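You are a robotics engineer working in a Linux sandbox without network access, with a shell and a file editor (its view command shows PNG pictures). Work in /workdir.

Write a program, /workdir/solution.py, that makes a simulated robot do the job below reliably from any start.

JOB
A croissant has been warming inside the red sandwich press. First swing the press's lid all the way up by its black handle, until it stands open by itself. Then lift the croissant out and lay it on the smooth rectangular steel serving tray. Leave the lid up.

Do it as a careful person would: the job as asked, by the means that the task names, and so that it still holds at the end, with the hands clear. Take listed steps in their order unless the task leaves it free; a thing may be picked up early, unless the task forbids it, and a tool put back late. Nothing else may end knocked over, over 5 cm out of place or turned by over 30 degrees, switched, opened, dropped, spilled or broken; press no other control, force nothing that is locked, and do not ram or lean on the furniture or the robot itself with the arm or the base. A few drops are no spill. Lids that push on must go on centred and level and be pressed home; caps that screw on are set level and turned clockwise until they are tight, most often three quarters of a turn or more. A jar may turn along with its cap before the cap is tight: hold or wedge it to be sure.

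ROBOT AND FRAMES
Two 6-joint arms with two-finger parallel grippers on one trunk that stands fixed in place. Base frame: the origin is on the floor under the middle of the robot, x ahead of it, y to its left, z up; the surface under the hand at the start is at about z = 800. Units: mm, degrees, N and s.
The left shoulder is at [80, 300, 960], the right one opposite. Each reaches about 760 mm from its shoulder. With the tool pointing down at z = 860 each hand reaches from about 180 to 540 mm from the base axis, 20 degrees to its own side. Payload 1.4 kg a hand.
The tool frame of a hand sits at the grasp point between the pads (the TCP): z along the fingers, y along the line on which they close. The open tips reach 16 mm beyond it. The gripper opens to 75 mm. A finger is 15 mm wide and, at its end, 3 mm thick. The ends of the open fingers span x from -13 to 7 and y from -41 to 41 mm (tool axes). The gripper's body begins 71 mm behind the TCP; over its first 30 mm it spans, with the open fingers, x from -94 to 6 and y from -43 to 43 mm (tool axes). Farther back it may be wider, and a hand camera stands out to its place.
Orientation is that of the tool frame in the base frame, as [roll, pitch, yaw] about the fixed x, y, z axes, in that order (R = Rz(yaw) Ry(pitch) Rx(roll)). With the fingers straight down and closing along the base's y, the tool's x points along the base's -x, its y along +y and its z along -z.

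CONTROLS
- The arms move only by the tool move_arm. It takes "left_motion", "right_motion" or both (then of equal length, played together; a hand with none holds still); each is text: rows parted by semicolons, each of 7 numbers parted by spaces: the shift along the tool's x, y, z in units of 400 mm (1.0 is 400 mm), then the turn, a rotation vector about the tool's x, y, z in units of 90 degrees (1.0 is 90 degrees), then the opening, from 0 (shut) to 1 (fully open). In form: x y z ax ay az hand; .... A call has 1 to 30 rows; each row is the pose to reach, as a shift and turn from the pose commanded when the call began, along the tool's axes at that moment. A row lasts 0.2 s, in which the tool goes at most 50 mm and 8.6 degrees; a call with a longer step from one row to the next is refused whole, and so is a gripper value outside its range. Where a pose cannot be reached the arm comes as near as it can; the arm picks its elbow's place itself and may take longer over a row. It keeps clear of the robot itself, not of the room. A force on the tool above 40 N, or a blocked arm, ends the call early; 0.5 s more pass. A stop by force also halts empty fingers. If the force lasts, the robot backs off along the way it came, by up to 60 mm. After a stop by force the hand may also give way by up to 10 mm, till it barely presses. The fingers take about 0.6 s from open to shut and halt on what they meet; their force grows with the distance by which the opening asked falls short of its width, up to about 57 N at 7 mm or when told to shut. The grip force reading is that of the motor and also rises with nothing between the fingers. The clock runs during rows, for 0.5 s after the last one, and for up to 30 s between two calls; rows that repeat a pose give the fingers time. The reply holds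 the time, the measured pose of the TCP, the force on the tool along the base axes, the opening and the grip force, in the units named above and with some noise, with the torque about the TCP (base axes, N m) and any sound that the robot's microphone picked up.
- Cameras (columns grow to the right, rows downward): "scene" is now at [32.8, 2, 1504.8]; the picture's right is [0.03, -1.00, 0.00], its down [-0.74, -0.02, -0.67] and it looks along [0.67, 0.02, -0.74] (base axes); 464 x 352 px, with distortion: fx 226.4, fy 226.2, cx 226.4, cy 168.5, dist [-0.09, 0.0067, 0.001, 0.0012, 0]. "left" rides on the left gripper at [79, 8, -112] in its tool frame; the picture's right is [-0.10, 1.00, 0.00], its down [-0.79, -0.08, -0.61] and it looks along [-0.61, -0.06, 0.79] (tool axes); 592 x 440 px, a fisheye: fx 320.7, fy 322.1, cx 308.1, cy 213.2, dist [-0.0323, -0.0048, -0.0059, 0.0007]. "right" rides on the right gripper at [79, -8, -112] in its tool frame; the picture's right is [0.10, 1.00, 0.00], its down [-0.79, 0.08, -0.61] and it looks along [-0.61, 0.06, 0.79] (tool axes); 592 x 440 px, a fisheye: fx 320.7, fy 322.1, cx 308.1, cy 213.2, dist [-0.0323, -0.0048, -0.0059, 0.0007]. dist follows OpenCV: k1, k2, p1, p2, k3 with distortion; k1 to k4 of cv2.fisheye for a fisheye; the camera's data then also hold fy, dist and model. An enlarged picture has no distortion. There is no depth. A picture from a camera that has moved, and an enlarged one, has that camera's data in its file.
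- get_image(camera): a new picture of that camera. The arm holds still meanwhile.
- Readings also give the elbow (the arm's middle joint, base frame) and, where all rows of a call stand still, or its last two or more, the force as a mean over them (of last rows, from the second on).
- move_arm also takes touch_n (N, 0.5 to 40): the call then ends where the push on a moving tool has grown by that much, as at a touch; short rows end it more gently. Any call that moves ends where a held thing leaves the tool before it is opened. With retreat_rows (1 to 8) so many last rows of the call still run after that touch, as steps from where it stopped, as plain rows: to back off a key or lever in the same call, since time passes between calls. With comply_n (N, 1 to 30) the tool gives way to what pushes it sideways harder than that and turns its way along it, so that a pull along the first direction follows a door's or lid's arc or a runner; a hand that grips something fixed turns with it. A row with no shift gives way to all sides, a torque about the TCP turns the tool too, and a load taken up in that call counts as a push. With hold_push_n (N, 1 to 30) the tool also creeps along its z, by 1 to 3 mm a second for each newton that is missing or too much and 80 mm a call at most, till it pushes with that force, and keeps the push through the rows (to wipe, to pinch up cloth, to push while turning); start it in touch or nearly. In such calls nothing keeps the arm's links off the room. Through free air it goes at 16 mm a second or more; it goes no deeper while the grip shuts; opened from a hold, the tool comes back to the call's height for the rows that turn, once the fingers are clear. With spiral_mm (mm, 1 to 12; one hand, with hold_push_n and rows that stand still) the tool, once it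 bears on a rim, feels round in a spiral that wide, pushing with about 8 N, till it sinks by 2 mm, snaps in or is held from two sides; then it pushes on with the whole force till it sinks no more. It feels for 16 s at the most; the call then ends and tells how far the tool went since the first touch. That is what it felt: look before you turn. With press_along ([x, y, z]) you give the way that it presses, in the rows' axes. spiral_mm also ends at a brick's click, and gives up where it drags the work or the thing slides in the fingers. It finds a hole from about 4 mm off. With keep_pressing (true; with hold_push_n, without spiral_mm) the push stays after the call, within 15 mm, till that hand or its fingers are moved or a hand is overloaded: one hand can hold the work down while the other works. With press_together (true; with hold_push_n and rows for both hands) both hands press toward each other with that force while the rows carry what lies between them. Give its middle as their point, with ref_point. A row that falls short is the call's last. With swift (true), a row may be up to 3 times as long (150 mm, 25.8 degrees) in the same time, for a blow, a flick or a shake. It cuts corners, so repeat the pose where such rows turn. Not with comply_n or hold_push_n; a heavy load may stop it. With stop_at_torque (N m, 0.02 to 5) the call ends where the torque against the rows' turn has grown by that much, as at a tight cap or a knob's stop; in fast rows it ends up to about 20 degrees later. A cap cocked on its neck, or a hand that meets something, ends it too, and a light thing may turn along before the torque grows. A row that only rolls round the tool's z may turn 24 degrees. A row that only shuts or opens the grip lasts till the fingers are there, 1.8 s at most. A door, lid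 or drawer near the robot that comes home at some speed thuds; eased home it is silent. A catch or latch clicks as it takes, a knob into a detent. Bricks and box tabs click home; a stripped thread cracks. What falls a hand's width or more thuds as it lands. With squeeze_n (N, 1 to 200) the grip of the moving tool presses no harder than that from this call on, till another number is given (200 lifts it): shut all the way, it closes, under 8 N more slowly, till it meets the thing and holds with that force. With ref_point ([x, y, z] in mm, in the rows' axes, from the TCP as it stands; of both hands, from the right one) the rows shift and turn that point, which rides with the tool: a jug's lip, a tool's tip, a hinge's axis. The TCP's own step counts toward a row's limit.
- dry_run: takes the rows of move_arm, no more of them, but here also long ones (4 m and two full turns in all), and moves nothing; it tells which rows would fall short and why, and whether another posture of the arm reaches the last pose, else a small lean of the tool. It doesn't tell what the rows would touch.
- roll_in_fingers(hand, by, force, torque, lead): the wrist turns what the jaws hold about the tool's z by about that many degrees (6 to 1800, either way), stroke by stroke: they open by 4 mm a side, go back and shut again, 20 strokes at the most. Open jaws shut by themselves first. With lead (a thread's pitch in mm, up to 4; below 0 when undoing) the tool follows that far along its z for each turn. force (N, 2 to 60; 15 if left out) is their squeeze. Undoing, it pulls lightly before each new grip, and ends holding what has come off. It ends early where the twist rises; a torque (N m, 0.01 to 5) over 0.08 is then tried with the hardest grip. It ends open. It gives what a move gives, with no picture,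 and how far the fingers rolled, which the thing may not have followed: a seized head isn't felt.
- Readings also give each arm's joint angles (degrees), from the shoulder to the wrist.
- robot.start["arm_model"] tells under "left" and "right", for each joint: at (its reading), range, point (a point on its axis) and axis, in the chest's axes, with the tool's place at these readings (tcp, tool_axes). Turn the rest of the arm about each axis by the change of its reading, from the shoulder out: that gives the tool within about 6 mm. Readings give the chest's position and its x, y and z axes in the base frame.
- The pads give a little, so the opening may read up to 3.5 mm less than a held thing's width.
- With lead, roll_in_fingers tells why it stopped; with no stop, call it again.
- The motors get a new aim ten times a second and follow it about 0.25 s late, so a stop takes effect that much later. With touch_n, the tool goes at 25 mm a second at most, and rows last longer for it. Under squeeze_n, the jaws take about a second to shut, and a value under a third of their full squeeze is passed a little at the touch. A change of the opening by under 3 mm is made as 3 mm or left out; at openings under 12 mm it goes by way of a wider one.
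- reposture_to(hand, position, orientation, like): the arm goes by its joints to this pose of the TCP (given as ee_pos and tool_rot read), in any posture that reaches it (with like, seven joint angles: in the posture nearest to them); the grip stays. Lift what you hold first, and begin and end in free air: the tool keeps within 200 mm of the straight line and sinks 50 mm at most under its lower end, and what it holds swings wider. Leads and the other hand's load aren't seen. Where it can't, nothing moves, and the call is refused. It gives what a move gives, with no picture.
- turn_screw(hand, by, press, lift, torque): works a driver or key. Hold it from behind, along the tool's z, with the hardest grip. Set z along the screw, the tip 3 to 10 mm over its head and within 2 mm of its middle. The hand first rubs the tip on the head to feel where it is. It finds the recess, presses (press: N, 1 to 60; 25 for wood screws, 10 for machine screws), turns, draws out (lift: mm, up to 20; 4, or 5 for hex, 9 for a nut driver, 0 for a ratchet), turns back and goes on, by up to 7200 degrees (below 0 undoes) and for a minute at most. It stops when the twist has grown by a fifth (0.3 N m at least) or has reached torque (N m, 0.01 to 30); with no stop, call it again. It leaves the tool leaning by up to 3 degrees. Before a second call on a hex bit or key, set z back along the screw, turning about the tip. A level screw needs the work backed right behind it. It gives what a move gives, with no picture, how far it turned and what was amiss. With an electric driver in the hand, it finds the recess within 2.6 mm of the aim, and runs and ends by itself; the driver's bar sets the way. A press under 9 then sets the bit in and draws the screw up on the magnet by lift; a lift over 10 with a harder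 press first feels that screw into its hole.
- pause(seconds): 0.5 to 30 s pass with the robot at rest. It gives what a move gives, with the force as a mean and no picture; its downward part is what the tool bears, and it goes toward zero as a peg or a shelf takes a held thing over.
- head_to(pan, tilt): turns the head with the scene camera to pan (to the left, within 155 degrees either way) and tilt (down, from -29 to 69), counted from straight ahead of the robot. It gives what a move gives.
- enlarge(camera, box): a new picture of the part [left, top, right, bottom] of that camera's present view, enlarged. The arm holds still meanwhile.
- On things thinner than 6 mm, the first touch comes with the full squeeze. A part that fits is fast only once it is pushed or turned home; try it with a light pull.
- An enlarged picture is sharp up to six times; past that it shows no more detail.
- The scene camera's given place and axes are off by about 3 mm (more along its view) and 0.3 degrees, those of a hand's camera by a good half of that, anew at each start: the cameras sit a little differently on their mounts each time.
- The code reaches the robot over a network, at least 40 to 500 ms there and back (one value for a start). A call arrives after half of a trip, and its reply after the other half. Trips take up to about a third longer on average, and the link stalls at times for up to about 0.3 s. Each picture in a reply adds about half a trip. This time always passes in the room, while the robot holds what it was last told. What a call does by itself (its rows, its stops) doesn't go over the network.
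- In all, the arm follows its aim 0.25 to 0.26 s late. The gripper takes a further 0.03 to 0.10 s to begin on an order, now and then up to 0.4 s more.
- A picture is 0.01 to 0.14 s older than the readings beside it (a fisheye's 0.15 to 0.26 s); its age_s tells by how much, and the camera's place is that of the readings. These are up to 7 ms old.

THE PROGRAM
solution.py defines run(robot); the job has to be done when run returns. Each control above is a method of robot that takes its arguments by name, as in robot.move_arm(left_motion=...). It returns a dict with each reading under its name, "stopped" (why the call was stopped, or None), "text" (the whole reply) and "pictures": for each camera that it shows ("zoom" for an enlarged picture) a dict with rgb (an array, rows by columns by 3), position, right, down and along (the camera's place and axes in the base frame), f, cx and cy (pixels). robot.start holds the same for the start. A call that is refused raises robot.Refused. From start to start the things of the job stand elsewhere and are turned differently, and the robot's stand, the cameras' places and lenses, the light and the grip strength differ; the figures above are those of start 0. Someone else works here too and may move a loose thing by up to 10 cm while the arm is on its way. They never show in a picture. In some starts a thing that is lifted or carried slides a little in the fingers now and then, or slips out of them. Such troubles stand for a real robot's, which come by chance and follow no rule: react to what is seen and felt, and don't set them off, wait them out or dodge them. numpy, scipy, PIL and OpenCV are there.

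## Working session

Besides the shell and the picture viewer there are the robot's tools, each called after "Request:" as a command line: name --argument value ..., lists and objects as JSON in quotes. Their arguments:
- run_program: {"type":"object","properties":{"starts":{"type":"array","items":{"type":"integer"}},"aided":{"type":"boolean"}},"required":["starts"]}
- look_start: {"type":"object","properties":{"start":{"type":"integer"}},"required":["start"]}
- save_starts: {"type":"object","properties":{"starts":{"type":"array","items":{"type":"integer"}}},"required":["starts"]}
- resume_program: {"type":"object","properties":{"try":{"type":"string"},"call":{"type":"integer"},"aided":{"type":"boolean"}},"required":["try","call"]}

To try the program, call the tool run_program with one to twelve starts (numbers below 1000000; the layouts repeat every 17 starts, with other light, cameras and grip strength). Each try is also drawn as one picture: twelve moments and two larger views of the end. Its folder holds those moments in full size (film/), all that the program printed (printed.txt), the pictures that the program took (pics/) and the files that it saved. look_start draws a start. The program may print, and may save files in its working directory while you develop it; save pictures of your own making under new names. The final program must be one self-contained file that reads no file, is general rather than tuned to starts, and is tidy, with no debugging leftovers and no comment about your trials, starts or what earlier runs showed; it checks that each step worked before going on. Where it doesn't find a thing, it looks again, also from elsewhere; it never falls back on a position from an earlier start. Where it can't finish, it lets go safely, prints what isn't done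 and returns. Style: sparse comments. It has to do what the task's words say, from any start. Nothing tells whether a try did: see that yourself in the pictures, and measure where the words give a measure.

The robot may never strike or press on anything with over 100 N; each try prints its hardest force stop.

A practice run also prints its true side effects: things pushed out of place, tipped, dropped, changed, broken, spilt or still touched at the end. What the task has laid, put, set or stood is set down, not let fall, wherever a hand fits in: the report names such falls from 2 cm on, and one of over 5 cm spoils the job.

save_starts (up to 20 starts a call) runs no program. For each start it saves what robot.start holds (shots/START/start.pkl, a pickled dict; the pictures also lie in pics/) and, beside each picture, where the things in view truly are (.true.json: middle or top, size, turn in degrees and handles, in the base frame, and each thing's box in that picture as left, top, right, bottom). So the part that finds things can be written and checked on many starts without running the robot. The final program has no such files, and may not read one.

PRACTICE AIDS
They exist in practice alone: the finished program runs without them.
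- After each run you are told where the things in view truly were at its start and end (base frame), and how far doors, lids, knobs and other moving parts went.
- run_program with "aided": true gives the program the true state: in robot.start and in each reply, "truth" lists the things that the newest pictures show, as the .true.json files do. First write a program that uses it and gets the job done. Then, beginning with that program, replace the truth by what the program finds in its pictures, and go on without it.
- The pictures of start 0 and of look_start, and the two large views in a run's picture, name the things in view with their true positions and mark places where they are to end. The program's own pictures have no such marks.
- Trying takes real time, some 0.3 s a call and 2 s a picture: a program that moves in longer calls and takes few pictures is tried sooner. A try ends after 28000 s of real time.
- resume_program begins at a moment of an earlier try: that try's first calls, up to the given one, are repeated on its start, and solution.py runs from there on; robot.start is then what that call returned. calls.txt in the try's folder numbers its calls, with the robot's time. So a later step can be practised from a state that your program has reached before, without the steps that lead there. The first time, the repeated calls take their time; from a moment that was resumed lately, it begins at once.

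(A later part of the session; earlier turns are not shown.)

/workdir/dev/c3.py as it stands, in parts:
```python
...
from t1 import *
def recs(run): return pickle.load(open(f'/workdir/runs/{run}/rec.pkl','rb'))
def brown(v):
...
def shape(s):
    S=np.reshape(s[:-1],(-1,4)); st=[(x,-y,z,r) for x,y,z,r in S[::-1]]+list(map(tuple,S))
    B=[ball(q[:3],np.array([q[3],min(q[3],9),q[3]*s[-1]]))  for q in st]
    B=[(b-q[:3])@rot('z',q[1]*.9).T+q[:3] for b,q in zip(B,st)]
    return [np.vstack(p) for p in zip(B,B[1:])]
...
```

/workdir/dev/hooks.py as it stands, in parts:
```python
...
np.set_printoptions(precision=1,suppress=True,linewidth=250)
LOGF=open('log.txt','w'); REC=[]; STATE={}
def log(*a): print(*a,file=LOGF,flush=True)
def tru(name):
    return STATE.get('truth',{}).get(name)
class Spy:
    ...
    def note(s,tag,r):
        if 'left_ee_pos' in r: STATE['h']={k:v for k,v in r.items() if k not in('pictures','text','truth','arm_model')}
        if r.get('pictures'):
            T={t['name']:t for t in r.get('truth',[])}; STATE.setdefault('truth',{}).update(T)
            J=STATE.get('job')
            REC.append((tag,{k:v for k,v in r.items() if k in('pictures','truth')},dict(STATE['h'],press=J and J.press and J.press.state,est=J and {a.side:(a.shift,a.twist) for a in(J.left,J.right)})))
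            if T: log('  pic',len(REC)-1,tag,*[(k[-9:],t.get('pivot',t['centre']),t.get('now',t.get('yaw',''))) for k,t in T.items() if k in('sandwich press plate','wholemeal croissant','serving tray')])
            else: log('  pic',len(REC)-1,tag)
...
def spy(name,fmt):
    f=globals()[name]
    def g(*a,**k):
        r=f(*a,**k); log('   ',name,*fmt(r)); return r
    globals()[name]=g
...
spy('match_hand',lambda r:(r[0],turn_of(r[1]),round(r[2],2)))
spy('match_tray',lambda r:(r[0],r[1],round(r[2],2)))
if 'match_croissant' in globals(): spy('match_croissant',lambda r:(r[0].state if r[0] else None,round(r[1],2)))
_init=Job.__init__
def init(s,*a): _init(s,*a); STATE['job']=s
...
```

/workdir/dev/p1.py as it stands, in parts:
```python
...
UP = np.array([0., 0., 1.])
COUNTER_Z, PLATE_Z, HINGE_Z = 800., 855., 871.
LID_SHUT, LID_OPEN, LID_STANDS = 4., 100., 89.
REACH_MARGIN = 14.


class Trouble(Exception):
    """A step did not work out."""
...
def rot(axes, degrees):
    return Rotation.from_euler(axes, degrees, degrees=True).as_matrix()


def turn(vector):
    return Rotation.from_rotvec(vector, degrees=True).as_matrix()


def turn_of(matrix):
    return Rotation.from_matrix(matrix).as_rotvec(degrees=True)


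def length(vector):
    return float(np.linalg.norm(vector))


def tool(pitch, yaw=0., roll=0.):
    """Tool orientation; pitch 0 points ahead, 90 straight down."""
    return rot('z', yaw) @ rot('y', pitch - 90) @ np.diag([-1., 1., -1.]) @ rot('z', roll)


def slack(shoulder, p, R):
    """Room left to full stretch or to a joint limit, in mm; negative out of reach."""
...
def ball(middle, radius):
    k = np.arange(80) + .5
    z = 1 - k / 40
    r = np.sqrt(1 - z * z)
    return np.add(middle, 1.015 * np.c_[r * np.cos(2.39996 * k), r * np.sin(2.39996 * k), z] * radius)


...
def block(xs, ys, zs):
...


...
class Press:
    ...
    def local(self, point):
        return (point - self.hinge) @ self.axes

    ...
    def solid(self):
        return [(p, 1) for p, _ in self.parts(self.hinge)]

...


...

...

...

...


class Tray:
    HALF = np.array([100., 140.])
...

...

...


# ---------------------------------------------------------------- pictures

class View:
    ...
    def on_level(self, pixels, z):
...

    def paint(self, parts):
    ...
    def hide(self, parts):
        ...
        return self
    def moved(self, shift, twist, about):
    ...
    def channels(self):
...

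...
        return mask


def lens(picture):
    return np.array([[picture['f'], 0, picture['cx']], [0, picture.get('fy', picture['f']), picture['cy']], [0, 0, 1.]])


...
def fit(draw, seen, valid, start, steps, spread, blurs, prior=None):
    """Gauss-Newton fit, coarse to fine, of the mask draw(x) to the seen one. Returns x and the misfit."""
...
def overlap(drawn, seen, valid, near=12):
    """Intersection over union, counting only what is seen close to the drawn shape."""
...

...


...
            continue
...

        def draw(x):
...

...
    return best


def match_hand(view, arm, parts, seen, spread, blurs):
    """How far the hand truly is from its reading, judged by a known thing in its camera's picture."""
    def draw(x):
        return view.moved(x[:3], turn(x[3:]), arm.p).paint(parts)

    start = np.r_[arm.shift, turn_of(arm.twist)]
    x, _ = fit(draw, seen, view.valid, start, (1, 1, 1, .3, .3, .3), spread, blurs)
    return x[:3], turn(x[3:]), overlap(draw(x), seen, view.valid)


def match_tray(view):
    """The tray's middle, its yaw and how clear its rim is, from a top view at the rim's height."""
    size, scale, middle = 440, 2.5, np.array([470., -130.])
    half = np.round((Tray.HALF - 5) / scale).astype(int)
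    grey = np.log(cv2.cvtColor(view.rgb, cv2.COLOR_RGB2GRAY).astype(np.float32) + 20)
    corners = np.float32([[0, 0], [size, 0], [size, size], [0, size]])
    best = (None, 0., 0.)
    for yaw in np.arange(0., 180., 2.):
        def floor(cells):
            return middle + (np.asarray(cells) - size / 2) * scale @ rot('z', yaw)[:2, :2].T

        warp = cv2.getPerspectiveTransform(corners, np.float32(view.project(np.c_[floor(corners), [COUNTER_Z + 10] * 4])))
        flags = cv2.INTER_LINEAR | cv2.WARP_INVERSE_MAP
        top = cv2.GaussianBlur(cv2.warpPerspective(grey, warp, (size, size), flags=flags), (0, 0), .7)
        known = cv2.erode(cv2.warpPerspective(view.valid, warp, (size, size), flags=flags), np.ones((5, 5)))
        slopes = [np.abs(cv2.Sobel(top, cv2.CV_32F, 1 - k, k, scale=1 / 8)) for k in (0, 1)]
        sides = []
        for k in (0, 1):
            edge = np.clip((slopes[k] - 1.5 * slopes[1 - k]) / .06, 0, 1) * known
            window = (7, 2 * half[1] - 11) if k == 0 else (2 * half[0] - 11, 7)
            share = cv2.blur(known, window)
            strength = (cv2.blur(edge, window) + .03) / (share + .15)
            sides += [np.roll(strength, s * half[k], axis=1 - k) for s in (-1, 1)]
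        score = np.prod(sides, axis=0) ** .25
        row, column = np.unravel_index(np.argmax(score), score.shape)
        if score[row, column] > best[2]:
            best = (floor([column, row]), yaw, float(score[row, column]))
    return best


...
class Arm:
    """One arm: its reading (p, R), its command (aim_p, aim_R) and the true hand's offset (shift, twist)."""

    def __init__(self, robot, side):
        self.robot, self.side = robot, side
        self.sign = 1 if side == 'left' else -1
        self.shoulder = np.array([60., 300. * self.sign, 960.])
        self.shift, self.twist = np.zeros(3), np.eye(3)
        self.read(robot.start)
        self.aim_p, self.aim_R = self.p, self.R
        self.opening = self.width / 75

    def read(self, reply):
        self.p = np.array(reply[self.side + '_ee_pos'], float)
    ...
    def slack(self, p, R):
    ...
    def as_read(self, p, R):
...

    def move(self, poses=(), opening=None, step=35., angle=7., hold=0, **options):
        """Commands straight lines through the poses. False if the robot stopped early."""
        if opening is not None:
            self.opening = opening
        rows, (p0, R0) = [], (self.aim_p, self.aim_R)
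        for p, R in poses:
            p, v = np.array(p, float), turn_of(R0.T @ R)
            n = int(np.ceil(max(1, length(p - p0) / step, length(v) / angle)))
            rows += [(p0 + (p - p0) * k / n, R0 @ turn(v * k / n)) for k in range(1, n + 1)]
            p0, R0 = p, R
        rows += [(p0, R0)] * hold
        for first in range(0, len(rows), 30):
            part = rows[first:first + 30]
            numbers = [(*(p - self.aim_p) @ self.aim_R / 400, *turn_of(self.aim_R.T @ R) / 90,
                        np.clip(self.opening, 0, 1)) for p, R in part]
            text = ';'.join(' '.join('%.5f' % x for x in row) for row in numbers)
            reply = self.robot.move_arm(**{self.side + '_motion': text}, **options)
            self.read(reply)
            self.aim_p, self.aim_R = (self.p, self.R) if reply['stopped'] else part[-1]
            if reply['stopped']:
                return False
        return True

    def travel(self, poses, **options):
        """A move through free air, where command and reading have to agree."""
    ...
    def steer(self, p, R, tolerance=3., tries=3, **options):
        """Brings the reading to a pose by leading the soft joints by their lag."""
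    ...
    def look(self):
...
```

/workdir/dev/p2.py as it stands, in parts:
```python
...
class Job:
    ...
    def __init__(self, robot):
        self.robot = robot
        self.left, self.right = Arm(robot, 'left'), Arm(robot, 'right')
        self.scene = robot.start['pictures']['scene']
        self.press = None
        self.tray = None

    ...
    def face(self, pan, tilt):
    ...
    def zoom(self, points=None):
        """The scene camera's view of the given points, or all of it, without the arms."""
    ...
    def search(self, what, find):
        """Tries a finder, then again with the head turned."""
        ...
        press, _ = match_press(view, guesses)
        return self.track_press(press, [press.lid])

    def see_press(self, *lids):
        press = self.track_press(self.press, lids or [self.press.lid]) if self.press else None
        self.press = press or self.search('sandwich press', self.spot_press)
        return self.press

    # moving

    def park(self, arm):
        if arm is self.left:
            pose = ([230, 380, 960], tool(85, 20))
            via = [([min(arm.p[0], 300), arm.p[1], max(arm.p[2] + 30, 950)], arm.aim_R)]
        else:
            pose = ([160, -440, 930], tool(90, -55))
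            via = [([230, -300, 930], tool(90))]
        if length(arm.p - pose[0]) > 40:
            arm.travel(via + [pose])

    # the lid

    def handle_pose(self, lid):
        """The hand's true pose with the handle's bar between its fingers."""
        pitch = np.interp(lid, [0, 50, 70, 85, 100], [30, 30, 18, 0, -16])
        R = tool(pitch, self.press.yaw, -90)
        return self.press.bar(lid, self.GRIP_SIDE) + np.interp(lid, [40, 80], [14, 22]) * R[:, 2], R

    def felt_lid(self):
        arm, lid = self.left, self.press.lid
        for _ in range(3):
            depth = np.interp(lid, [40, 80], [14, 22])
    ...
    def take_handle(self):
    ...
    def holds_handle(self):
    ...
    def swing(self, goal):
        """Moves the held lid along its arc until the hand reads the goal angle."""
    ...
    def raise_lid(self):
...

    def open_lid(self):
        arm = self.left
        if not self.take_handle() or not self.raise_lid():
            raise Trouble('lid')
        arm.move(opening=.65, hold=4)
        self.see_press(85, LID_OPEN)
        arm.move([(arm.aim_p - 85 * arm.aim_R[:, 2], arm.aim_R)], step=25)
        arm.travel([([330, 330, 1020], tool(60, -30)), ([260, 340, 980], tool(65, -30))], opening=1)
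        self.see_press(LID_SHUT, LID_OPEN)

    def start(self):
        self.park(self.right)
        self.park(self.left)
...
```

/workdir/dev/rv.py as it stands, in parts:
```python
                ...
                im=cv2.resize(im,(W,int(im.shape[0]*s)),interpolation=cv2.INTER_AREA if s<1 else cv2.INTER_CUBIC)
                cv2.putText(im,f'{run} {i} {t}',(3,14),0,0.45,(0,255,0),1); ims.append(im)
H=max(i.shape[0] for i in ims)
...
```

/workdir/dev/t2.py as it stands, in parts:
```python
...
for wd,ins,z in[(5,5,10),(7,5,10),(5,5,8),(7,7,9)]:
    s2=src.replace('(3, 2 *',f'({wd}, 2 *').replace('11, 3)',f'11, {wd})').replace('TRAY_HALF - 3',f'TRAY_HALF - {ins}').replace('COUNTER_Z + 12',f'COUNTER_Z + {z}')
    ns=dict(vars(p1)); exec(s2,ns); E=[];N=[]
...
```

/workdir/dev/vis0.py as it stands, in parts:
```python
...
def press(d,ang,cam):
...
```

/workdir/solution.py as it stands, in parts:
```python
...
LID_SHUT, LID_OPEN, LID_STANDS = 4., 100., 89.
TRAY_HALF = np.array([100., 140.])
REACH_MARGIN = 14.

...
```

View /workdir/dev/m0.png

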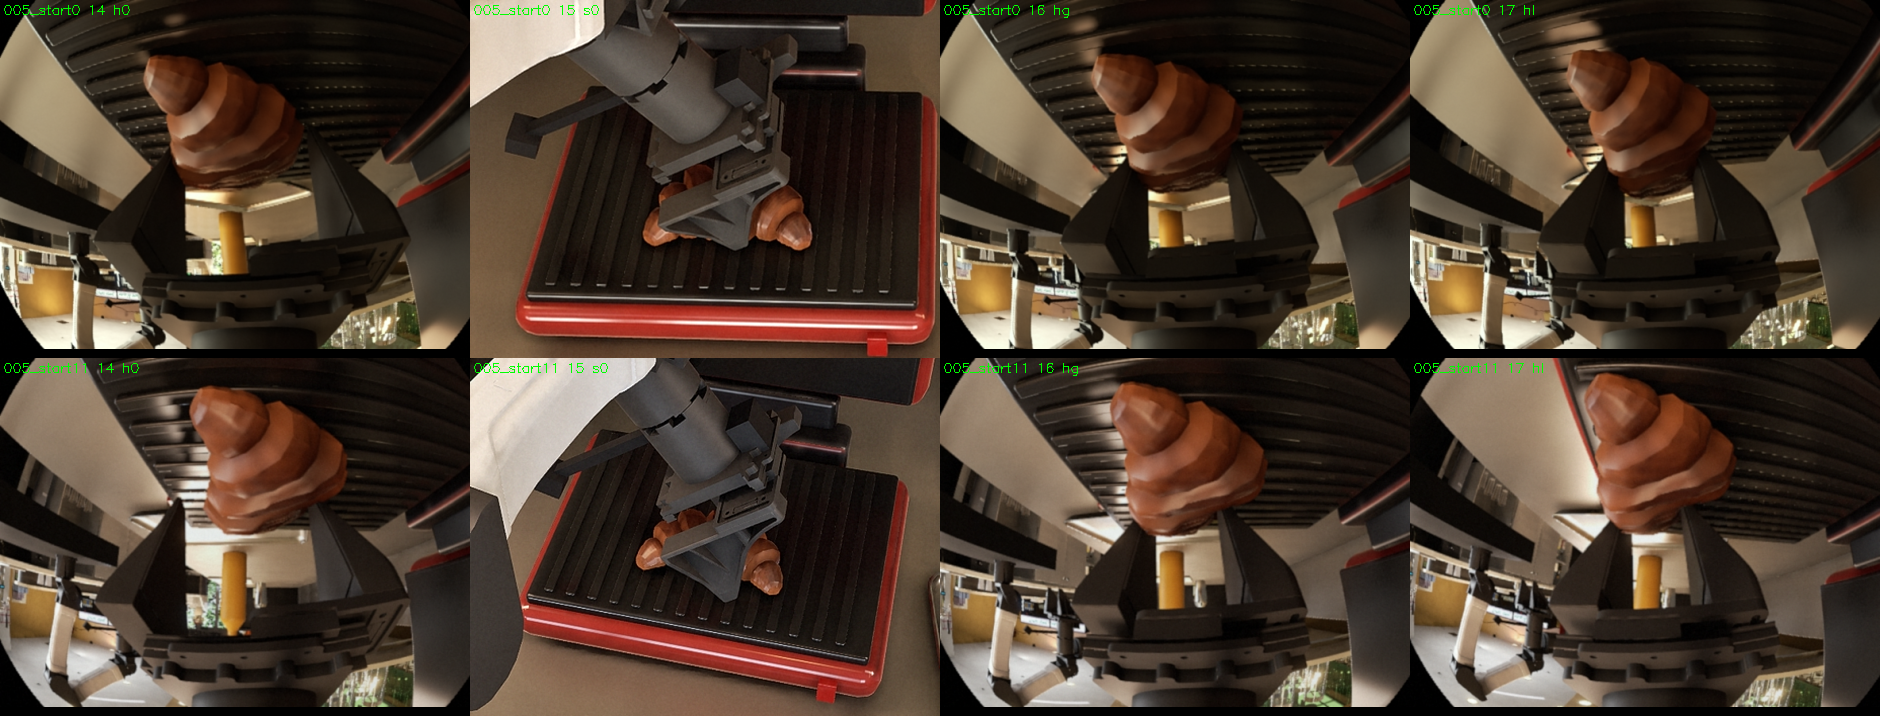

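```bash
cd /workdir; python - <<'E'
s=open('dev/p1.py').read()
s=s.replace('''# ---------------------------------------------------------------- pictures
''','''    def touches(self, points, gap):
        here = self.local(points)
        on_lid = here @ rot('y', self.lid)
        body = (np.abs(here - [-125, 0, -58]) < np.add([135, 149, 42], gap)).all(1)
        lid = (np.abs(on_lid - [-145, 0, 18]) < np.add([166, 149, 25], gap)).all(1)
        return bool((body | lid).any())


class Croissant:
    """The croissant's pose and look. Its frame sits in the thickest part, x pointing away from the horns."""
    HEIGHT = 18.
    SECTIONS = [(0, 4.3, 0, 34.3), (-3.3, 22.7, -.8, 30.2), (-11.4, 39.3, -4.7, 20.2), (-25.1, 53.5, -12.9, 8.1)]
    DISCS = [ball((0, 0, 0), (r, min(r, 9), .71 * r)) @ rot('z', .9 * side * y).T + (x, side * y, z)
             for side, order in ((-1, SECTIONS[::-1]), (1, SECTIONS)) for x, y, z, r in order]
    PIECES = [np.vstack(pair) for pair in zip(DISCS, DISCS[1:])]
    OUTLINE = np.array([(x, side * y, 0) for x, y in ((34, 10), (24, 36), (0, 55), (-30, 62)) for side in (-1, 1)], float)

    def __init__(self, x, y, z, yaw):
        self.state = np.array([x, y, z, yaw], float)
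        self.middle, self.yaw, self.axes = self.state[:3], yaw, rot('z', yaw)

    def place(self, points):
        return self.middle + points @ self.axes.T

    def parts(self):
        return [(self.place(p), 1) for p in self.PIECES]


class Tray:
    HALF = np.array([100., 140.])
    FLOOR_Z = 803.

    def __init__(self, middle, yaw):
        self.middle, self.yaw, self.axes = np.array([*middle, self.FLOOR_Z]), yaw, rot('z', yaw)

    def margin(self, points):
        """How far the outermost of the points lies inside the rim."""
        return float((self.HALF - np.abs((points - self.middle) @ self.axes)[..., :2]).min())


# ---------------------------------------------------------------- pictures
''').replace("self.parts(self.hinge)]\n\n\n    def touches","self.parts(self.hinge)]\n\n    def touches")
s=s.replace("TRAY_HALF = np.array([100., 140.])\n","").replace("TRAY_HALF","Tray.HALF")
s=s.replace('''

def lens(picture):''','''
    def brown(self, near):
        """Crust-coloured pixels; gaps and specks are judged at the distance of the given point."""
        r, g, b = self.channels()
        hue = (g - b) / np.maximum(r - b, 1)
        mask = np.clip(((r - g) / (r + g + 60) - .15) / .05, 0, 1)
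        mask *= np.clip((hue - .12) / .06, 0, 1) * np.clip((.55 - hue) / .1, 0, 1)
        for operation, mm in ((cv2.MORPH_OPEN, 1.5), (cv2.MORPH_CLOSE, 8), (cv2.MORPH_OPEN, 6)):
            size = 2 * int(round(mm / 2 * self.f / length(near - self.at))) + 1
            mask = cv2.morphologyEx(mask, operation, cv2.getStructuringElement(cv2.MORPH_ELLIPSE, (size, size)))
        return mask


def lens(picture):''')
s=s.replace('''def match_hand(''','''def blobs(mask):
    count, labels, stats, _ = cv2.connectedComponentsWithStats((mask > .5).astype(np.uint8))
    return [(labels == k).astype(np.float32) for k in 1 + np.argsort(-stats[1:, 4])[:5] if stats[k, 4] > 60]


def match_croissant(view, support):
    """The best fitting croissant among the crust-coloured patches; support(point) is the height it would lie on."""
    crust = view.brown(view.on_level(np.array(view.valid.shape[::-1]) / 2, PLATE_Z)[0])
    best = (None, 0.)
    for blob in blobs(crust * view.valid):
        pixels = np.argwhere(blob)[:, ::-1]
        z = support(view.on_level(pixels.mean(0), PLATE_Z + Croissant.HEIGHT)[0]) + Croissant.HEIGHT
        points = view.on_level(pixels, z)[:, :2]
        middle = points.mean(0)
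        sizes, directions = np.linalg.eigh(np.cov(points.T))
        if not (12 < np.sqrt(sizes[1]) < 60 and 230 < middle[0] < 810):
            continue
        seen = crust * cv2.dilate(blob, np.ones((5, 5)))

        def draw(x):
            return view.paint(Croissant(x[0], x[1], z, x[2]).parts())

        yaw = np.degrees(np.arctan2(directions[1, 0], directions[0, 0]))
        fits = [fit(draw, seen, view.valid, (*middle, yaw + flip), (1, 1, 1.5), (30, 30, 30), (10, 6, 4, 3, 2, 2))
                for flip in (0, 180)]
        x, _ = min(fits, key=lambda f: f[1])
        match = overlap(draw(x), seen, view.valid, 25)
        if match > best[1]:
            best = (Croissant(x[0], x[1], z, (x[2] + 180) % 360 - 180), match)
    return best


def match_hand(''')
open('dev/p1.py','w').write(s)
E
cat > dev/k3.py <<'E'
import sys; sys.path.insert(0,'/workdir/dev')
from p1 import *
np.set_printoptions(precision=1,suppress=True,linewidth=200)
sh=np.array([60,300,960.])
for c in([523,190,873],[523,90,873],[573,190,873],[573,140,873],[573,140,895]):
  for flip in(-90,90):
    out=[]
    for a in(0,10,20,30):
        for b in range(0,40):
            R=rot('y',-b)@rot('x',-a)@tool(90,flip); p=np.array(c)-R[:,2]*(b*.6)
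            if min(slack(sh,p,R),slack(sh,p-45*R[:,2],R))>=14: break
        out.append(b)
    print(c,flip,out)
for d in(560,600,630,650,670):
  out=[]
  for roll in(0,45,90,110):
    for b in range(0,60):
        R=tool(90-b,0,roll); p=np.array([60+d,300,830])
        if slack(sh,p,R)>=12: break
    out.append(b)
  print(d,out)
E
python dev/k3.py
```

```text
[523, 190, 873] -90 [3, 1, 0, 0]
[523, 190, 873] 90 [1, 0, 0, 0]
[523, 90, 873] -90 [11, 6, 2, 0]
[523, 90, 873] 90 [4, 0, 0, 0]
[573, 190, 873] -90 [12, 9, 7, 6]
[573, 190, 873] 90 [8, 6, 5, 5]
[573, 140, 873] -90 [16, 12, 9, 7]
[573, 140, 873] 90 [10, 7, 5, 3]
[573, 140, 895] -90 [18, 14, 11, 9]
[573, 140, 895] 90 [12, 9, 7, 5]
560 [22, 19, 12, 9]
600 [31, 29, 22, 18]
630 [38, 36, 29, 25]
650 [43, 41, 34, 30]
670 [49, 46, 39, 36]
```

```bash
cd /workdir; cat > dev/p3.py <<'E'

    # the croissant

    def support(self, point):
        x, y, _ = self.press.local(point)
        return PLATE_Z if -245 < x < 0 and abs(y) < 145 else Tray.FLOOR_Z

    def spot_croissant(self):
        item, match = match_croissant(self.zoom(block((280, 780), (-430, 380), (COUNTER_Z, 880))), self.support)
        if match > .5:
            item, match = match_croissant(self.zoom(item.middle + block((-90, 90), (-110, 110), (-20, 20))), self.support)
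        return item if match > .7 else None

    def spot_tray(self, least=.42):
        view = self.zoom(block((260, 760), (-480, 120), (COUNTER_Z, 815))).hide(self.press.solid())
        middle, yaw, match = match_tray(view)
        return Tray(middle, yaw) if match > least else None

    def is_free(self, arm, p, R):
        """Whether the arm reaches this true pose with the hand clear of the press."""
        return arm.slack(*arm.as_read(p, R)) >= REACH_MARGIN and not self.press.touches(p + Arm.HAND @ R.T, 12)

    def plan_pick(self, arm, item):
        """The most upright grasp across the croissant's middle, as (cost, position, orientation)."""
        options = [(across ** 2 + .12 * (along - 12 * np.sign(yaw)) ** 2 + .8 * (abs(yaw) - 90) ** 2, across, along, yaw)
                   for across in range(-30, 31, 3) for along in range(-35, 36, 5) for yaw in (90, 78, 102, -90, -78, -102)]
        for cost, across, along, yaw in sorted(options):
            R = item.axes @ rot('xy', (-along, across)) @ tool(90, yaw)
            height = TIP_GAP - (Arm.TIPS @ R[2]).min() - item.HEIGHT
            p = item.middle + R[:, 2] * height / R[2, 2]
            if self.is_free(arm, p, R) and arm.slack(*arm.as_read(p - 70 * R[:, 2], R)) >= REACH_MARGIN - 4:
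                return cost, p, R
        return None

    def plan_lay(self, arm, grip, tray):
        """Where to hold the hand so that the croissant lies well inside the rim and nearly level."""
        middle, axes = grip
        out = (tray.middle - arm.shoulder) * [1, 1, 0]
        across = np.cross(out, UP) / length(out)
        spots = tray.middle + block(range(-70, 71, 10), range(-100, 101, 10), [Croissant.HEIGHT]) @ tray.axes.T
        options = []
        for yaw in range(-180, 180, 12):
            outline = Croissant.OUTLINE @ rot('z', yaw).T
            margins = np.array([tray.margin(spot + outline) for spot in spots])
            for tilt in range(0, 37, 3):
                R = turn(across * tilt) @ rot('z', yaw) @ axes.T
                costs = tilt ** 2 + np.maximum(55 - margins, 0) ** 2 + .01 * length(turn_of(R @ arm.R.T)) ** 2
                hands = spots - R @ middle + UP * tilt * .25
                fits = [k for k in np.argsort(np.linalg.norm(hands - arm.shoulder, axis=1)) if margins[k] > 14]
                if fits and arm.slack(*arm.as_read(hands[fits[0]], R)) >= REACH_MARGIN:
                    options += [(costs[k] + .02 * length(spots[k] - tray.middle) ** 2, hands[k], R) for k in fits]
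        return next((o for o in sorted(options, key=lambda o: o[0]) if self.is_free(arm, *o[1:])), None)

    def sight(self, arm, item, spread):
        """Corrects the hand's offset by the croissant in its camera; returns the change, or None without a match."""
        view = arm.look()
        crust = view.brown(item.middle)
        expected = cv2.GaussianBlur(view.moved(arm.shift, arm.twist, arm.p).paint(item.parts()), (0, 0), 20)
        patches = blobs(crust * view.valid)
        if not patches:
            return None
        seen = crust * cv2.dilate(max(patches, key=lambda b: (b * expected).sum()), np.ones((9, 9)))
        shift, twist, match = match_hand(view, arm, item.parts(), seen, (spread,) * 3 + (.5, .5, 1.5),
                                         (40, 40, 24, 24, 16, 10, 6, 4, 4))
        if match < .72 or length(shift) > 55:
            return None
        change = length(shift - arm.shift)
        arm.shift, arm.twist = shift, twist
        return change

    def pick(self, arm, item):
        """Grips the croissant and returns its middle and axes in the tool frame, or None."""
        _, p, R = self.plan_pick(arm, item)
        view_point = p - 70 * R[:, 2] + 15 * R[:, 0]
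        inward = (arm.shoulder - p) * [1, 1, 0] / length((arm.shoulder - p)[:2])
        arm.travel([arm.as_read(np.array([*(view_point + 70 * inward)[:2], 985]), R), arm.as_read(view_point, R)], opening=1)
        if self.sight(arm, item, 25) is None:
            return None
        plan = self.plan_pick(arm, item)
        if plan is None:
            return None
        _, p, R = plan
        for back in (48, 30):
            for _ in range(3):
                arm.steer(*arm.as_read(p - back * R[:, 2], R), tolerance=3, step=15)
                change = self.sight(arm, item, 10)
                if change is None:
                    return None
                if change < 4:
                    break
        arm.steer(*arm.as_read(p - 12 * R[:, 2], R), tolerance=3, tries=2, step=10)
        arm.steer(*arm.as_read(p, R), tolerance=2, step=8)
        arm.move(opening=0, hold=3, squeeze_n=SQUEEZE)
        return (item.middle - p) @ R, R.T @ item.axes
E
python - <<'E'
s=open('/workdir/dev/p1.py').read()
s=s.replace('''offset (shift, twist)."""
''','''offset (shift, twist)."""
    TIPS = block((-8, 7), (-40, 40), [16])
    HAND = np.vstack([block((-94, -44, 6), (-50, 0, 50), (-71, -105)), block((60, 100), (-25, 25), (-95, -130)),
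                      block((-85, 0), (-45, 45), (-166, -230)), TIPS - [0, 0, 16]])
''').replace("REACH_MARGIN = 14.\n","REACH_MARGIN = 14.\nTIP_GAP = 3.\nSQUEEZE = 4.\n")
open('/workdir/dev/p1.py','w').write(s)
s=open('/workdir/dev/hooks.py').read()
s=s.replace("if k in('sandwich press plate','wholemeal croissant','serving tray')])","if k in('sandwich press plate','wholemeal croissant','serving tray') and STATE.setdefault('seen',{}).get(k)!=str(t)]); STATE['seen'].update({k:str(t) for k,t in T.items()})").replace("STATE={}","STATE={'seen':{}}")
open('/workdir/dev/hooks.py','w').write(s)
E
cat > dev/e6.py <<'E'


def run(robot):
    J=Job(robot); L=J.left; J.see_press(); item=J.spot_croissant(); tray=J.spot_tray()
    import time; t0=time.time(); c,p,R=J.plan_pick(L,item); log('plan',c,p,R[:,2]*100,R[:,0]*100,time.time()-t0)
    grip=J.pick(L,item); L.look()
    for k in range(2): L.move(hold=8)
    L.steer(L.p+30*UP,L.R,tries=2,step=10); L.look(); log(tru('wholemeal croissant'))
    for k in range(3): L.move(hold=12)
    L.look(); log(tru('wholemeal croissant'))
    t0=time.time(); c,p,R=J.plan_lay(L,grip,tray); log('lay',c,p,R[:,2]*100,R[:,0]*100,time.time()-t0,tray.middle)
    L.steer(L.p-30*UP,L.R,tries=2,step=10); L.move(opening=1,hold=3); L.move([(L.aim_p+50*UP,L.aim_R)])
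E
cat dev/p1.py dev/p2.py dev/p3.py dev/e6.py dev/hooks.py > solution.py; grep -n . runs/007_start2/calls.txt | sed -n '36,44p' | cut -c1-100
```

```text
36:36 37.7 s enlarge
37:37 39.2 s move_arm
38:38 44.0 s move_arm
39:39 44.0 s enlarge
40:40 44.2 s enlarge
41:41 44.3 s enlarge
42:42 47.6 s move_arm
43:43 47.6 s get_image
44:44 48.5 s move_arm
```

```bash
cd /workdir; sed -i "s/self.scene = robot.start\['pictures'\]\['scene'\]/self.scene = None/" dev/p2.py; sed -i "s/L=J.left; J.see_press()/L=J.left; J.face(0,49); J.see_press()/" dev/e6.py; cat dev/p1.py dev/p2.py dev/p3.py dev/e6.py dev/hooks.py > solution.py
```

```text
(no output)
```

Request:
resume_program --try "007_start2" --call 38 --aided true

```text
start 2: the program ran to its end; ended at 85 s after 37 calls; force stops 0; side effects: none; picture: runs/008_start2/film.png
truly, at the start (base frame, mm): sandwich press plate middle [595.0, 190.0, 903.0], turned to 4.3 degrees (shut 0.0, open 100.0); wholemeal croissant middle [567.0, 190.0, 869.0]; serving tray middle [455.0, -155.0, 807.0], turned 116.0 degrees; ham and cheese sandwich middle [390.0, 430.0, 815.0]; syrup bottle middle [520.0, -370.0, 920.0], turned -180.0 degrees; sandwich press switch middle [479.0, 80.0, 828.0], turned to -7.0 degrees (shut -7.0, open 7.0); sandwich press middle [616.0, 190.0, 834.0], turned -90.0 degrees
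truly, at the end (base frame, mm): sandwich press plate middle [779.0, 190.0, 1006.0], turned to 100.0 degrees (shut 0.0, open 100.0); wholemeal croissant middle [569.0, 190.0, 874.0]; serving tray middle [455.0, -155.0, 807.0], turned 116.0 degrees; sandwich press middle [616.0, 190.0, 834.0], turned -90.0 degrees; sandwich press switch middle [479.0, 80.0, 828.0], turned to -7.0 degrees (shut -7.0, open 7.0); ham and cheese sandwich middle [390.0, 430.0, 815.0]; syrup bottle middle [520.0, -370.0, 920.0], turned -180.0 degrees; cream key middle [615.0, 565.0, 1085.0], slid to -0.0 (shut 0.0, open 4.0)
truly, parts that move: sandwich press plate turns from 0 (shut) to 100 (open) degrees: 4.3 at the start, 4.3 to 100 on the way, 100 at the end; sandwich press switch turns from -7 (shut) to 7 (open) degrees: -7 at the start, -7 to -7 on the way, -7 at the end; cream key slides from 0 (shut) to 4 (open) mm: -0 at the start, -0 to -0 on the way, -0 at the end; cream well lid turns from 0 (shut) to 88 (open) degrees: -0 at the start, -0 to -0 on the way, -0 at the end
```

```bash
cd /workdir; cut -c1-250 runs/008_start2/log.txt; cat > dev/pv.py <<'E'
import sys,pickle,cv2,numpy as np
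# pv.py cols W run:from:to | run:i,j
cols=int(sys.argv[1]); W=int(sys.argv[2]); ims=[]
for a in sys.argv[3:]:
    run,*sel=a.split(':'); R=pickle.load(open(f'/workdir/runs/{run}/rec.pkl','rb'))
    ids=range(len(R))[int(sel[0] or 0):int(sel[1]) if sel[1] else None] if len(sel)==2 else [int(i)%len(R) for i in sel[0].split(',')]
    for i in ids:
        t,r,h=R[i]; im=list(r['pictures'].values())[0]['rgb'][:,:,::-1].copy(); s=W/im.shape[1]
        im=cv2.resize(im,(W,int(im.shape[0]*s)),interpolation=cv2.INTER_AREA if s<1 else cv2.INTER_CUBIC)
        cv2.putText(im,f'{run} {i} {t}',(3,14),0,0.42,(0,255,0),1); ims.append(im)
H=max(i.shape[0] for i in ims)
ims=[np.pad(i,((0,H-i.shape[0]),(0,0),(0,0))) for i in ims]
while len(ims)%cols: ims.append(np.zeros_like(ims[0]))
cv2.imwrite('/workdir/dev/m0.png',np.vstack([np.hstack(ims[k:k+cols]) for k in range(0,len(ims),cols)]))
E
python dev/pv.py 4 440 008_start2:-8:
```

```text
  pic 0 <module>.face ('ess plate', [733.0, 190.0, 871.0], 100.0) ('croissant', [569.0, 190.0, 874.0], '') ('ving tray', [455.0, -155.0, 807.0], 116.0)
  pic 1 search.spot_press
    match_press [739.1 195.7   0.4 100. ] 0.66
  pic 2 spot_press.track_press
    match_press [736.1 192.5   0.2 102.2] 0.81
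  pic 3 <module>.spot_croissant
    match_croissant [573.6 192.  873.   -1.3] 0.87
  pic 4 <module>.spot_croissant
    match_croissant [573.1 191.4 873.   -0.7] 0.95
  pic 5 <module>.spot_tray
    match_tray [ 457.4 -155.6] 116.0 0.75
plan 56.28 [572.4 194.7 880. ] [  9.  -42.4 -90.1] [ -5.5 -90.6  42. ] 0.015369415283203125
l pick.travel t52 p [562.  215.5 947. ] lead [ 3.3 -4.7  2.4] [-0.5  0.  -0.2] F [-13.  -2.  -3.] w 74.9 sl 10  
  pic 6 pick.sight
    match_hand [-1.   3.5 -0.1] [ 0.   0.  -1.6] 0.94
l pick.steer t53 p [566.  201.1 921.2] lead [ 6.1 -3.6  7. ] [-0.  -1.2 -0.2] F [1. 0. 0.] w 74.9 sl 12  
l pick.steer t54 p [570.5 201.3 921.8] lead [ 4.3 -2.7 11. ] [ 0.  -1.  -0.1] F [14.  1.  1.] w 74.9 sl 12  
l pick.steer t54 p [569.8 202.4 923. ] lead [ 3.3 -2.8 13.8] [ 0.1 -0.9 -0.1] F [ 4. -0. -1.] w 74.9 sl 12  
  pic 7 pick.sight
    match_hand [ 0.5  1.6 -3.6] [ 0.1  0.  -2.3] 0.94
l pick.steer t55 p [566.  203.6 929.2] lead [ 4.6 -2.4 13.9] [-0.1 -1.4  0. ] F [-6.  0. -4.] w 74.9 sl 12  
  pic 8 pick.sight
    match_hand [-0.1  1.3 -3.4] [ 0.1 -0.  -2.6] 0.94
l pick.steer t56 p [570.4 201.3 916.4] lead [ 3.7 -3.9  9.3] [-0.2 -1.2 -0. ] F [6. 1. 1.] w 74.9 sl 19  
l pick.steer t57 p [570.1 199.7 910.1] lead [ 3.2 -3.9 10.9] [-0.3 -1.3  0. ] F [7. 0. 0.] w 74.9 sl 20  
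  pic 9 pick.sight
    match_hand [ 0.1  2.2 -2.4] [ 0.1 -0.  -2.7] 0.94
l pick.steer t58 p [568.5 193.6 891.6] lead [ 5.9 -3.3 12.9] [-0.2 -1.4 -0.3] F [-9.  1. -3.] w 74.9 sl 26  
l pick.steer t59 p [572.4 193.8 899.9] lead [ 4.6 -2.9  6.5] [-0.1 -0.4 -0.3] F [-3. -0. -1.] w 74.9 sl 23  
l pick.steer t60 p [572.9 192.7 886.5] lead [ 4.  -4.6  2. ] [-0.2 -0.3 -0.4] F [-7.  1. -1.] w 74.9 sl 24  
l pick.steer t61 p [574.8 189.8 883.9] lead [ 1.5 -3.3  0. ] [-0.1  0.3 -0.3] F [-8.  2.  1.] w 74.9 sl 26  
l pick.steer t62 p [572.3 190.  882.4] lead [ 1.5 -2.3 -0.4] [-0.   0.2 -0.3] F [4. 0. 3.] w 74.9 sl 26  
l pick t65 p [572.  190.2 881.2] lead [ 1.8 -2.5  0.8] [ 0.1 -0.  -0.4] F [-4.  0.  1.] w 43.8 sl 26  
  pic 10 _run_code.<module> ('croissant', [569.0, 190.0, 874.0], '')
l <module> t67 p [572.8 190.2 880.8] lead [ 1.  -2.5  1.2] [ 0.1  0.2 -0.4] F [ 3. -1.  2.] w 39.9 sl 26  
l <module> t70 p [573.2 190.3 880.4] lead [ 0.6 -2.6  1.6] [ 0.1  0.3 -0.5] F [ 4. -0.  2.] w 36.8 sl 26  
l steer t71 p [570.2 190.5 906. ] lead [ 3.6 -2.8  6. ] [-0.  -0.4 -0.5] F [-10.   0.  -3.] w 36.4 sl 17  
l steer t72 p [571.8 190.  909.9] lead [ 5.  -2.5  6.5] [-0.1 -0.7 -0.1] F [-14.   0.  -3.] w 36.4 sl 15  
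  pic 11 _run_code.<module> ('croissant', [569.0, 190.0, 902.0], '')
{'name': 'wholemeal croissant', 'centre': [569.0, 190.0, 902.0], 'corners': [[593.0, 157.0, 901.0], [583.0, 236.0, 901.0], [545.0, 249.0, 888.0], [540.0, 133.0, 890.0]], 'top_z': 926.0}
l <module> t75 p [572.3 190.7 910.4] lead [ 4.5 -3.2  6. ] [-0.1 -0.7 -0.1] F [-7. -1. -3.] w 36.4 sl 15  
l <module> t78 p [572.3 190.7 910.4] lead [ 4.5 -3.2  6. ] [-0.1 -0.7 -0.1] F [-8. -1. -2.] w 36.4 sl 15  
l <module> t81 p [572.3 190.7 910.4] lead [ 4.5 -3.2  6. ] [-0.1 -0.7 -0.1] F [-8.  0. -2.] w 36.4 sl 15  
  pic 12 _run_code.<module> ('croissant', [569.0, 190.0, 901.0], '')
{'name': 'wholemeal croissant', 'centre': [569.0, 190.0, 901.0], 'corners': [[593.0, 157.0, 899.0], [583.0, 235.0, 900.0], [545.0, 248.0, 887.0], [540.0, 133.0, 888.0]], 'top_z': 925.0}
lay 259.48976273769597 [ 461.2 -161.5  830.9] [  9.  -45.2 -88.7] [-63.8 -71.   29.8] 0.19811630249023438 [ 457.4 -155.6  803. ]
l steer t82 p [573.8 190.1 882.3] lead [ 3.  -2.6  4.1] [-0.1 -0.6 -0.1] F [ 2. -0.  2.] w 36.4 sl 25  
l <module> t84 p [573.8 190.2 882.4] lead [ 3.  -2.7  4. ] [-0.1 -0.6 -0.1] F [ 3. -0.  1.] w 74.9 sl 25  
l <module> t85 p [575.9 189.8 934.3] lead [ 0.9 -2.3  2.1] [-0.  -0.  -0.1] F [-14.   0.  -2.] w 74.9 sl 8  
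```

View /workdir/dev/m0.png

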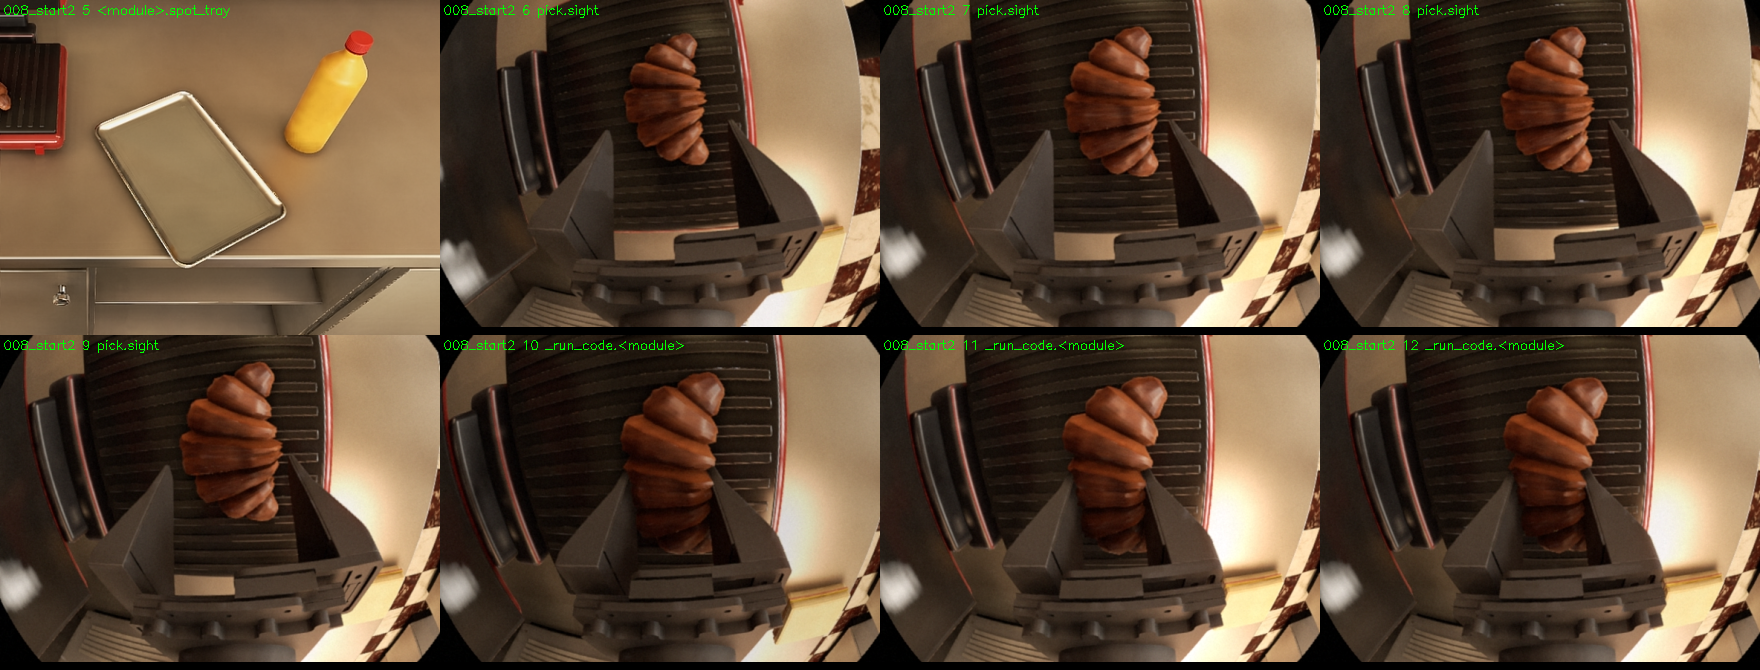

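```bash
cd /workdir; python - <<'E'
s=open('dev/p1.py').read()
s=s.replace('''def match_tray(view):
    """The tray's middle, its yaw and how clear its rim is, from a top view at the rim's height."""''','''def match_tray(view, expected=None):
    """The tray and how clear its rim is, from a top view at the rim's height. A tie goes to the expected place."""''')
s=s.replace("    best = (None, 0., 0.)\n","    best = (None, -1.)\n")
s=s.replace('''        row, column = np.unravel_index(np.argmax(score), score.shape)
        if score[row, column] > best[2]:
            best = (floor([column, row]), yaw, float(score[row, column]))
''','''        if expected is not None and abs((yaw - expected.yaw + 90) % 180 - 90) < 5:
            u, v = np.round((expected.middle[:2] - middle) @ rot('z', yaw)[:2, :2] / scale + size / 2).astype(int)
            score[v - 4:v + 5, u - 4:u + 5] *= 1.2
        row, column = np.unravel_index(np.argmax(score), score.shape)
        if score[row, column] > best[1]:
            best = (Tray(floor([column, row]), yaw), float(score[row, column]))
''')
s=s.replace('''    def move(self, poses''','''    def true_pose(self):
        return self.p + self.shift, self.twist @ self.R

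    def inward(self, p):
        flat = (self.shoulder - p) * [1, 1, 0]
        return flat / length(flat)

    def move(self, poses''')
open('dev/p1.py','w').write(s)

s=open('dev/p2.py').read()
a=s.index('    # moving'); b=s.index('    # the lid')
s=s[:a]+'''    # moving

    def withdraw(self, arm, back=0.):
        """Backs the hand out along its fingers and parks it where it hides nothing."""
        if back:
            arm.move([(arm.aim_p - back * arm.R[:, 2], arm.aim_R)], step=20)
        if arm is self.left:
            poses = [([230, 380, 960], tool(85, 20))]
        else:
            poses = [([230, -300, 940], tool(90)), ([160, -440, 930], tool(90, -55))]
        if length(arm.p - poses[-1][0]) > 40:
            via = arm.p + arm.inward(arm.p) * max(length((arm.p - arm.shoulder)[:2]) - 300, 0)
            via[2] = np.clip(arm.p[2] + 45, 0, 1030) if arm.p[2] > 940 or not back else 985
            arm.travel([(via, arm.R if arm.R[2, 2] < -.4 else tool(50, 0, -45))] + poses, opening=1)

'''+s[b:]
a=s.index('    def open_lid')
s=s[:a]+'''    def open_lid(self):
        arm = self.left
        for _ in range(4):
            if self.see_press(LID_SHUT, self.press.lid).lid >= LID_UP:
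                return
            if self.take_handle() and not self.raise_lid() and self.holds_handle():
                self.swing(LID_SHUT + 1)
            arm.move(opening=.65, hold=4)
            self.withdraw(arm, 85)
        if self.see_press(LID_SHUT, LID_OPEN).lid < LID_UP:
            raise Trouble('the lid does not stay open')
'''
open('dev/p2.py','w').write(s)
s=open('dev/p1.py').read()
s=s.replace("LID_SHUT, LID_OPEN, LID_STANDS = 4., 100., 89.","LID_SHUT, LID_STANDS, LID_UP, LID_OPEN = 4., 90., 94., 100.")
open('dev/p1.py','w').write(s)

s=open('dev/p3.py').read()
a=s.index('    def spot_tray'); b=s.index('    def is_free')
s=s[:a]+'''    def tray_match(self, expected=None):
        return match_tray(self.zoom(block((260, 760), (-480, 120), (COUNTER_Z, 815))).hide(self.press.solid()), expected)

    def spot_tray(self):
        tray, match = self.tray_match()
        return tray if match > .42 else None

'''+s[b:]
s=s.replace('''        out = (tray.middle - arm.shoulder) * [1, 1, 0]
        across = np.cross(out, UP) / length(out)
''','''        across = np.cross(UP, arm.inward(tray.middle))
''')
a=s.index('    def pick(')
s=s[:a]+'''    def pick(self, arm, item):
        """Grips and lifts the croissant. Returns its middle and axes in the tool frame, or None."""
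        _, p, R = self.plan_pick(arm, item)
        view_point = p - 70 * R[:, 2] + 15 * R[:, 0]
        above = np.array([*(view_point + 80 * arm.inward(p))[:2], 985])
        if not arm.travel([arm.as_read(above, R), arm.as_read(view_point, R)], opening=1):
            return None
        plan = self.plan_pick(arm, item) if self.sight(arm, item, 25) is not None else None
        if plan is None:
            return None
        _, p, R = plan
        for back in (45, 28):
            for _ in range(3):
                arm.steer(*arm.as_read(p - back * R[:, 2], R), tolerance=5, tries=2, step=15)
                change = self.sight(arm, item, 10)
                if change is None:
                    return None
                if change < 5:
                    break
        arm.steer(*arm.as_read(p - 12 * R[:, 2], R), tries=1, step=10)
        arm.steer(*arm.as_read(p, R), tolerance=2.5, step=8)
        arm.move(opening=0, hold=12, squeeze_n=SQUEEZE)
        hand, axes = arm.true_pose()
        arm.steer(arm.p + 26 * UP, arm.R, tolerance=6, tries=2, step=10)
        return ((item.middle - hand) @ axes, axes.T @ item.axes) if self.holds_croissant(arm) else None

    def holds_croissant(self, arm):
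        if not 10 < arm.width < 70:
            return False
        view = arm.look()
        between = view.paint([(ball(arm.p, 20), 1)]) * view.valid
        return (view.brown(arm.p) * between).sum() > .25 * between.sum()

    def carry(self, arm, grip, p, R):
        """Takes the croissant to just above a pose, keeping low. False if it is no longer held."""
        start, axes = arm.true_pose()
        load = np.vstack([Arm.HAND, grip[0] + (Croissant.OUTLINE - UP * Croissant.HEIGHT) @ grip[1].T])
        poses = []
        for t in np.linspace(0, 1, 2 + int(length(p - start) / 25)):
            q, Q = start + t * (p - start), turn(t * turn_of(R @ axes.T)) @ axes
            q[2] = p[2] + 32
            while self.press.touches(q + load @ Q.T, 20) and q[2] < 930:
                q[2] += 5
            for _ in range(15):
                if arm.slack(*arm.as_read(q, Q)) < 8:
                    q = q + 3 * arm.inward(q)
            poses.append(arm.as_read(q, Q))
        return arm.travel(poses, step=28, angle=5) and self.holds_croissant(arm)

    def set_down(self, arm, p, R):
        """Lowers the croissant until the hand stops following, and lets go."""
        p, R = arm.as_read(p, R)
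        arm.steer(p + 26 * UP, R, tolerance=5, tries=2, step=12)
        arm.move([(arm.aim_p - 8 * UP, arm.aim_R)], step=8)
        heights = [arm.p[2]]
        while len(heights) < 14 and (len(heights) < 4 or heights[-4] - heights[-1] > 8) and arm.width > 10:
            if not arm.move([(arm.aim_p - 5.5 * UP, arm.aim_R)]):
                break
            heights.append(arm.p[2])
        held = arm.width > 10
        arm.move(opening=1, hold=4)
        return held

    def lay(self, arm, grip):
        """Lays the held croissant on the tray, or where the other arm can take it on. True if it was set down."""
        home = arm.true_pose()
        home = (home[0] - 26 * UP, home[1])
        lifted_at = arm.p
        try:
            tray = self.search('serving tray', self.spot_tray)
            for _ in range(4):
                plan = self.plan_lay(arm, grip, tray)
                if plan is None:
                    relay = Tray(self.press.place([-335, -60, 0])[:2], self.press.yaw)
                    plan, tray = self.plan_lay(arm, grip, relay), None
                if plan is None:
                    break
                if not self.carry(arm, grip, *plan[1:]):
                    if self.holds_croissant(arm):
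                        continue
                    return False
                now = tray and self.tray_match(tray)[0]
                if tray is None or length(now.middle - tray.middle) < 18:
                    return self.set_down(arm, *plan[1:])
                if not self.carry(arm, grip, *home):
                    return False
                tray = self.search('serving tray', self.spot_tray)
            raise Trouble('I cannot bring the croissant to the tray')
        except Trouble:
            self.carry(arm, grip, *home)
            self.set_down(arm, *home)
            raise

    def choose_arm(self, item, tray):
        costs = {}
        for arm in (self.left, self.right):
            arm.shift, arm.twist = np.zeros(3), np.eye(3)
            pick = self.plan_pick(arm, item)
            if pick:
                lay = self.plan_lay(arm, ((item.middle - pick[1]) @ pick[2], pick[2].T @ item.axes), tray)
                costs[arm] = 3 * pick[0] + (lay[0] if lay else 1e5)
        if not costs:
            raise Trouble('the croissant is out of reach')
        return min(costs, key=costs.get)

    def serve(self):
        """Moves the croissant until it is seen inside the tray's rim after being set down."""
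        laid = False
        for attempt in range(9):
            self.open_lid()
            item = self.search('croissant', self.spot_croissant)
            tray = self.search('serving tray', self.spot_tray)
            if laid and tray.margin(item.place(item.OUTLINE)) > 4:
                return
            if attempt < 8:
                arm = self.choose_arm(item, tray)
                grip = self.pick(arm, item)
                laid = grip is not None and self.lay(arm, grip)
                arm.move(opening=1, hold=2)
                self.withdraw(arm, 60)
        raise Trouble('the croissant did not end up on the tray')

    def do(self):
        self.withdraw(self.right)
        self.withdraw(self.left)
        self.face(0, 49)
        self.see_press()
        self.open_lid()
        self.serve()


def run(robot):
    job = Job(robot)
    try:
        job.do()
        print('Done: the lid stands open and the croissant lies on the tray.')
    except (Trouble, robot.Refused) as trouble:
        print('Not done:', trouble)
'''
open('dev/p3.py','w').write(s)
s=open('dev/hooks.py').read()
s=s.replace("spy('match_tray',lambda r:(r[0],r[1],round(r[2],2)))","spy('match_tray',lambda r:(r[0].middle[:2],r[0].yaw,round(r[1],2)))")
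s=s.replace("_init=Job.__init__","""def spym(name):
    f=getattr(Job,name)
    def g(s,arm,*a):
        r=f(s,arm,*a); log('   ',name,arm.side,*((round(r[0]),r[1],r[2][:,2]*100,r[2][:,0]*100) if isinstance(r,tuple) else [r])); return r
    setattr(Job,name,g)
for n in('plan_pick','plan_lay','holds_croissant'): spym(n)
_init=Job.__init__""")
open('dev/hooks.py','w').write(s)
E
echo 'cd /workdir; cat dev/p1.py dev/p2.py dev/p3.py > dev/main.py; cat dev/main.py dev/hooks.py > solution.py; python -m pyflakes dev/main.py 2>/dev/null; python -c "import sys;sys.path.insert(0,\"dev\");import main"' > dev/b.sh; sh dev/b.sh
```

```text
(no output)
```

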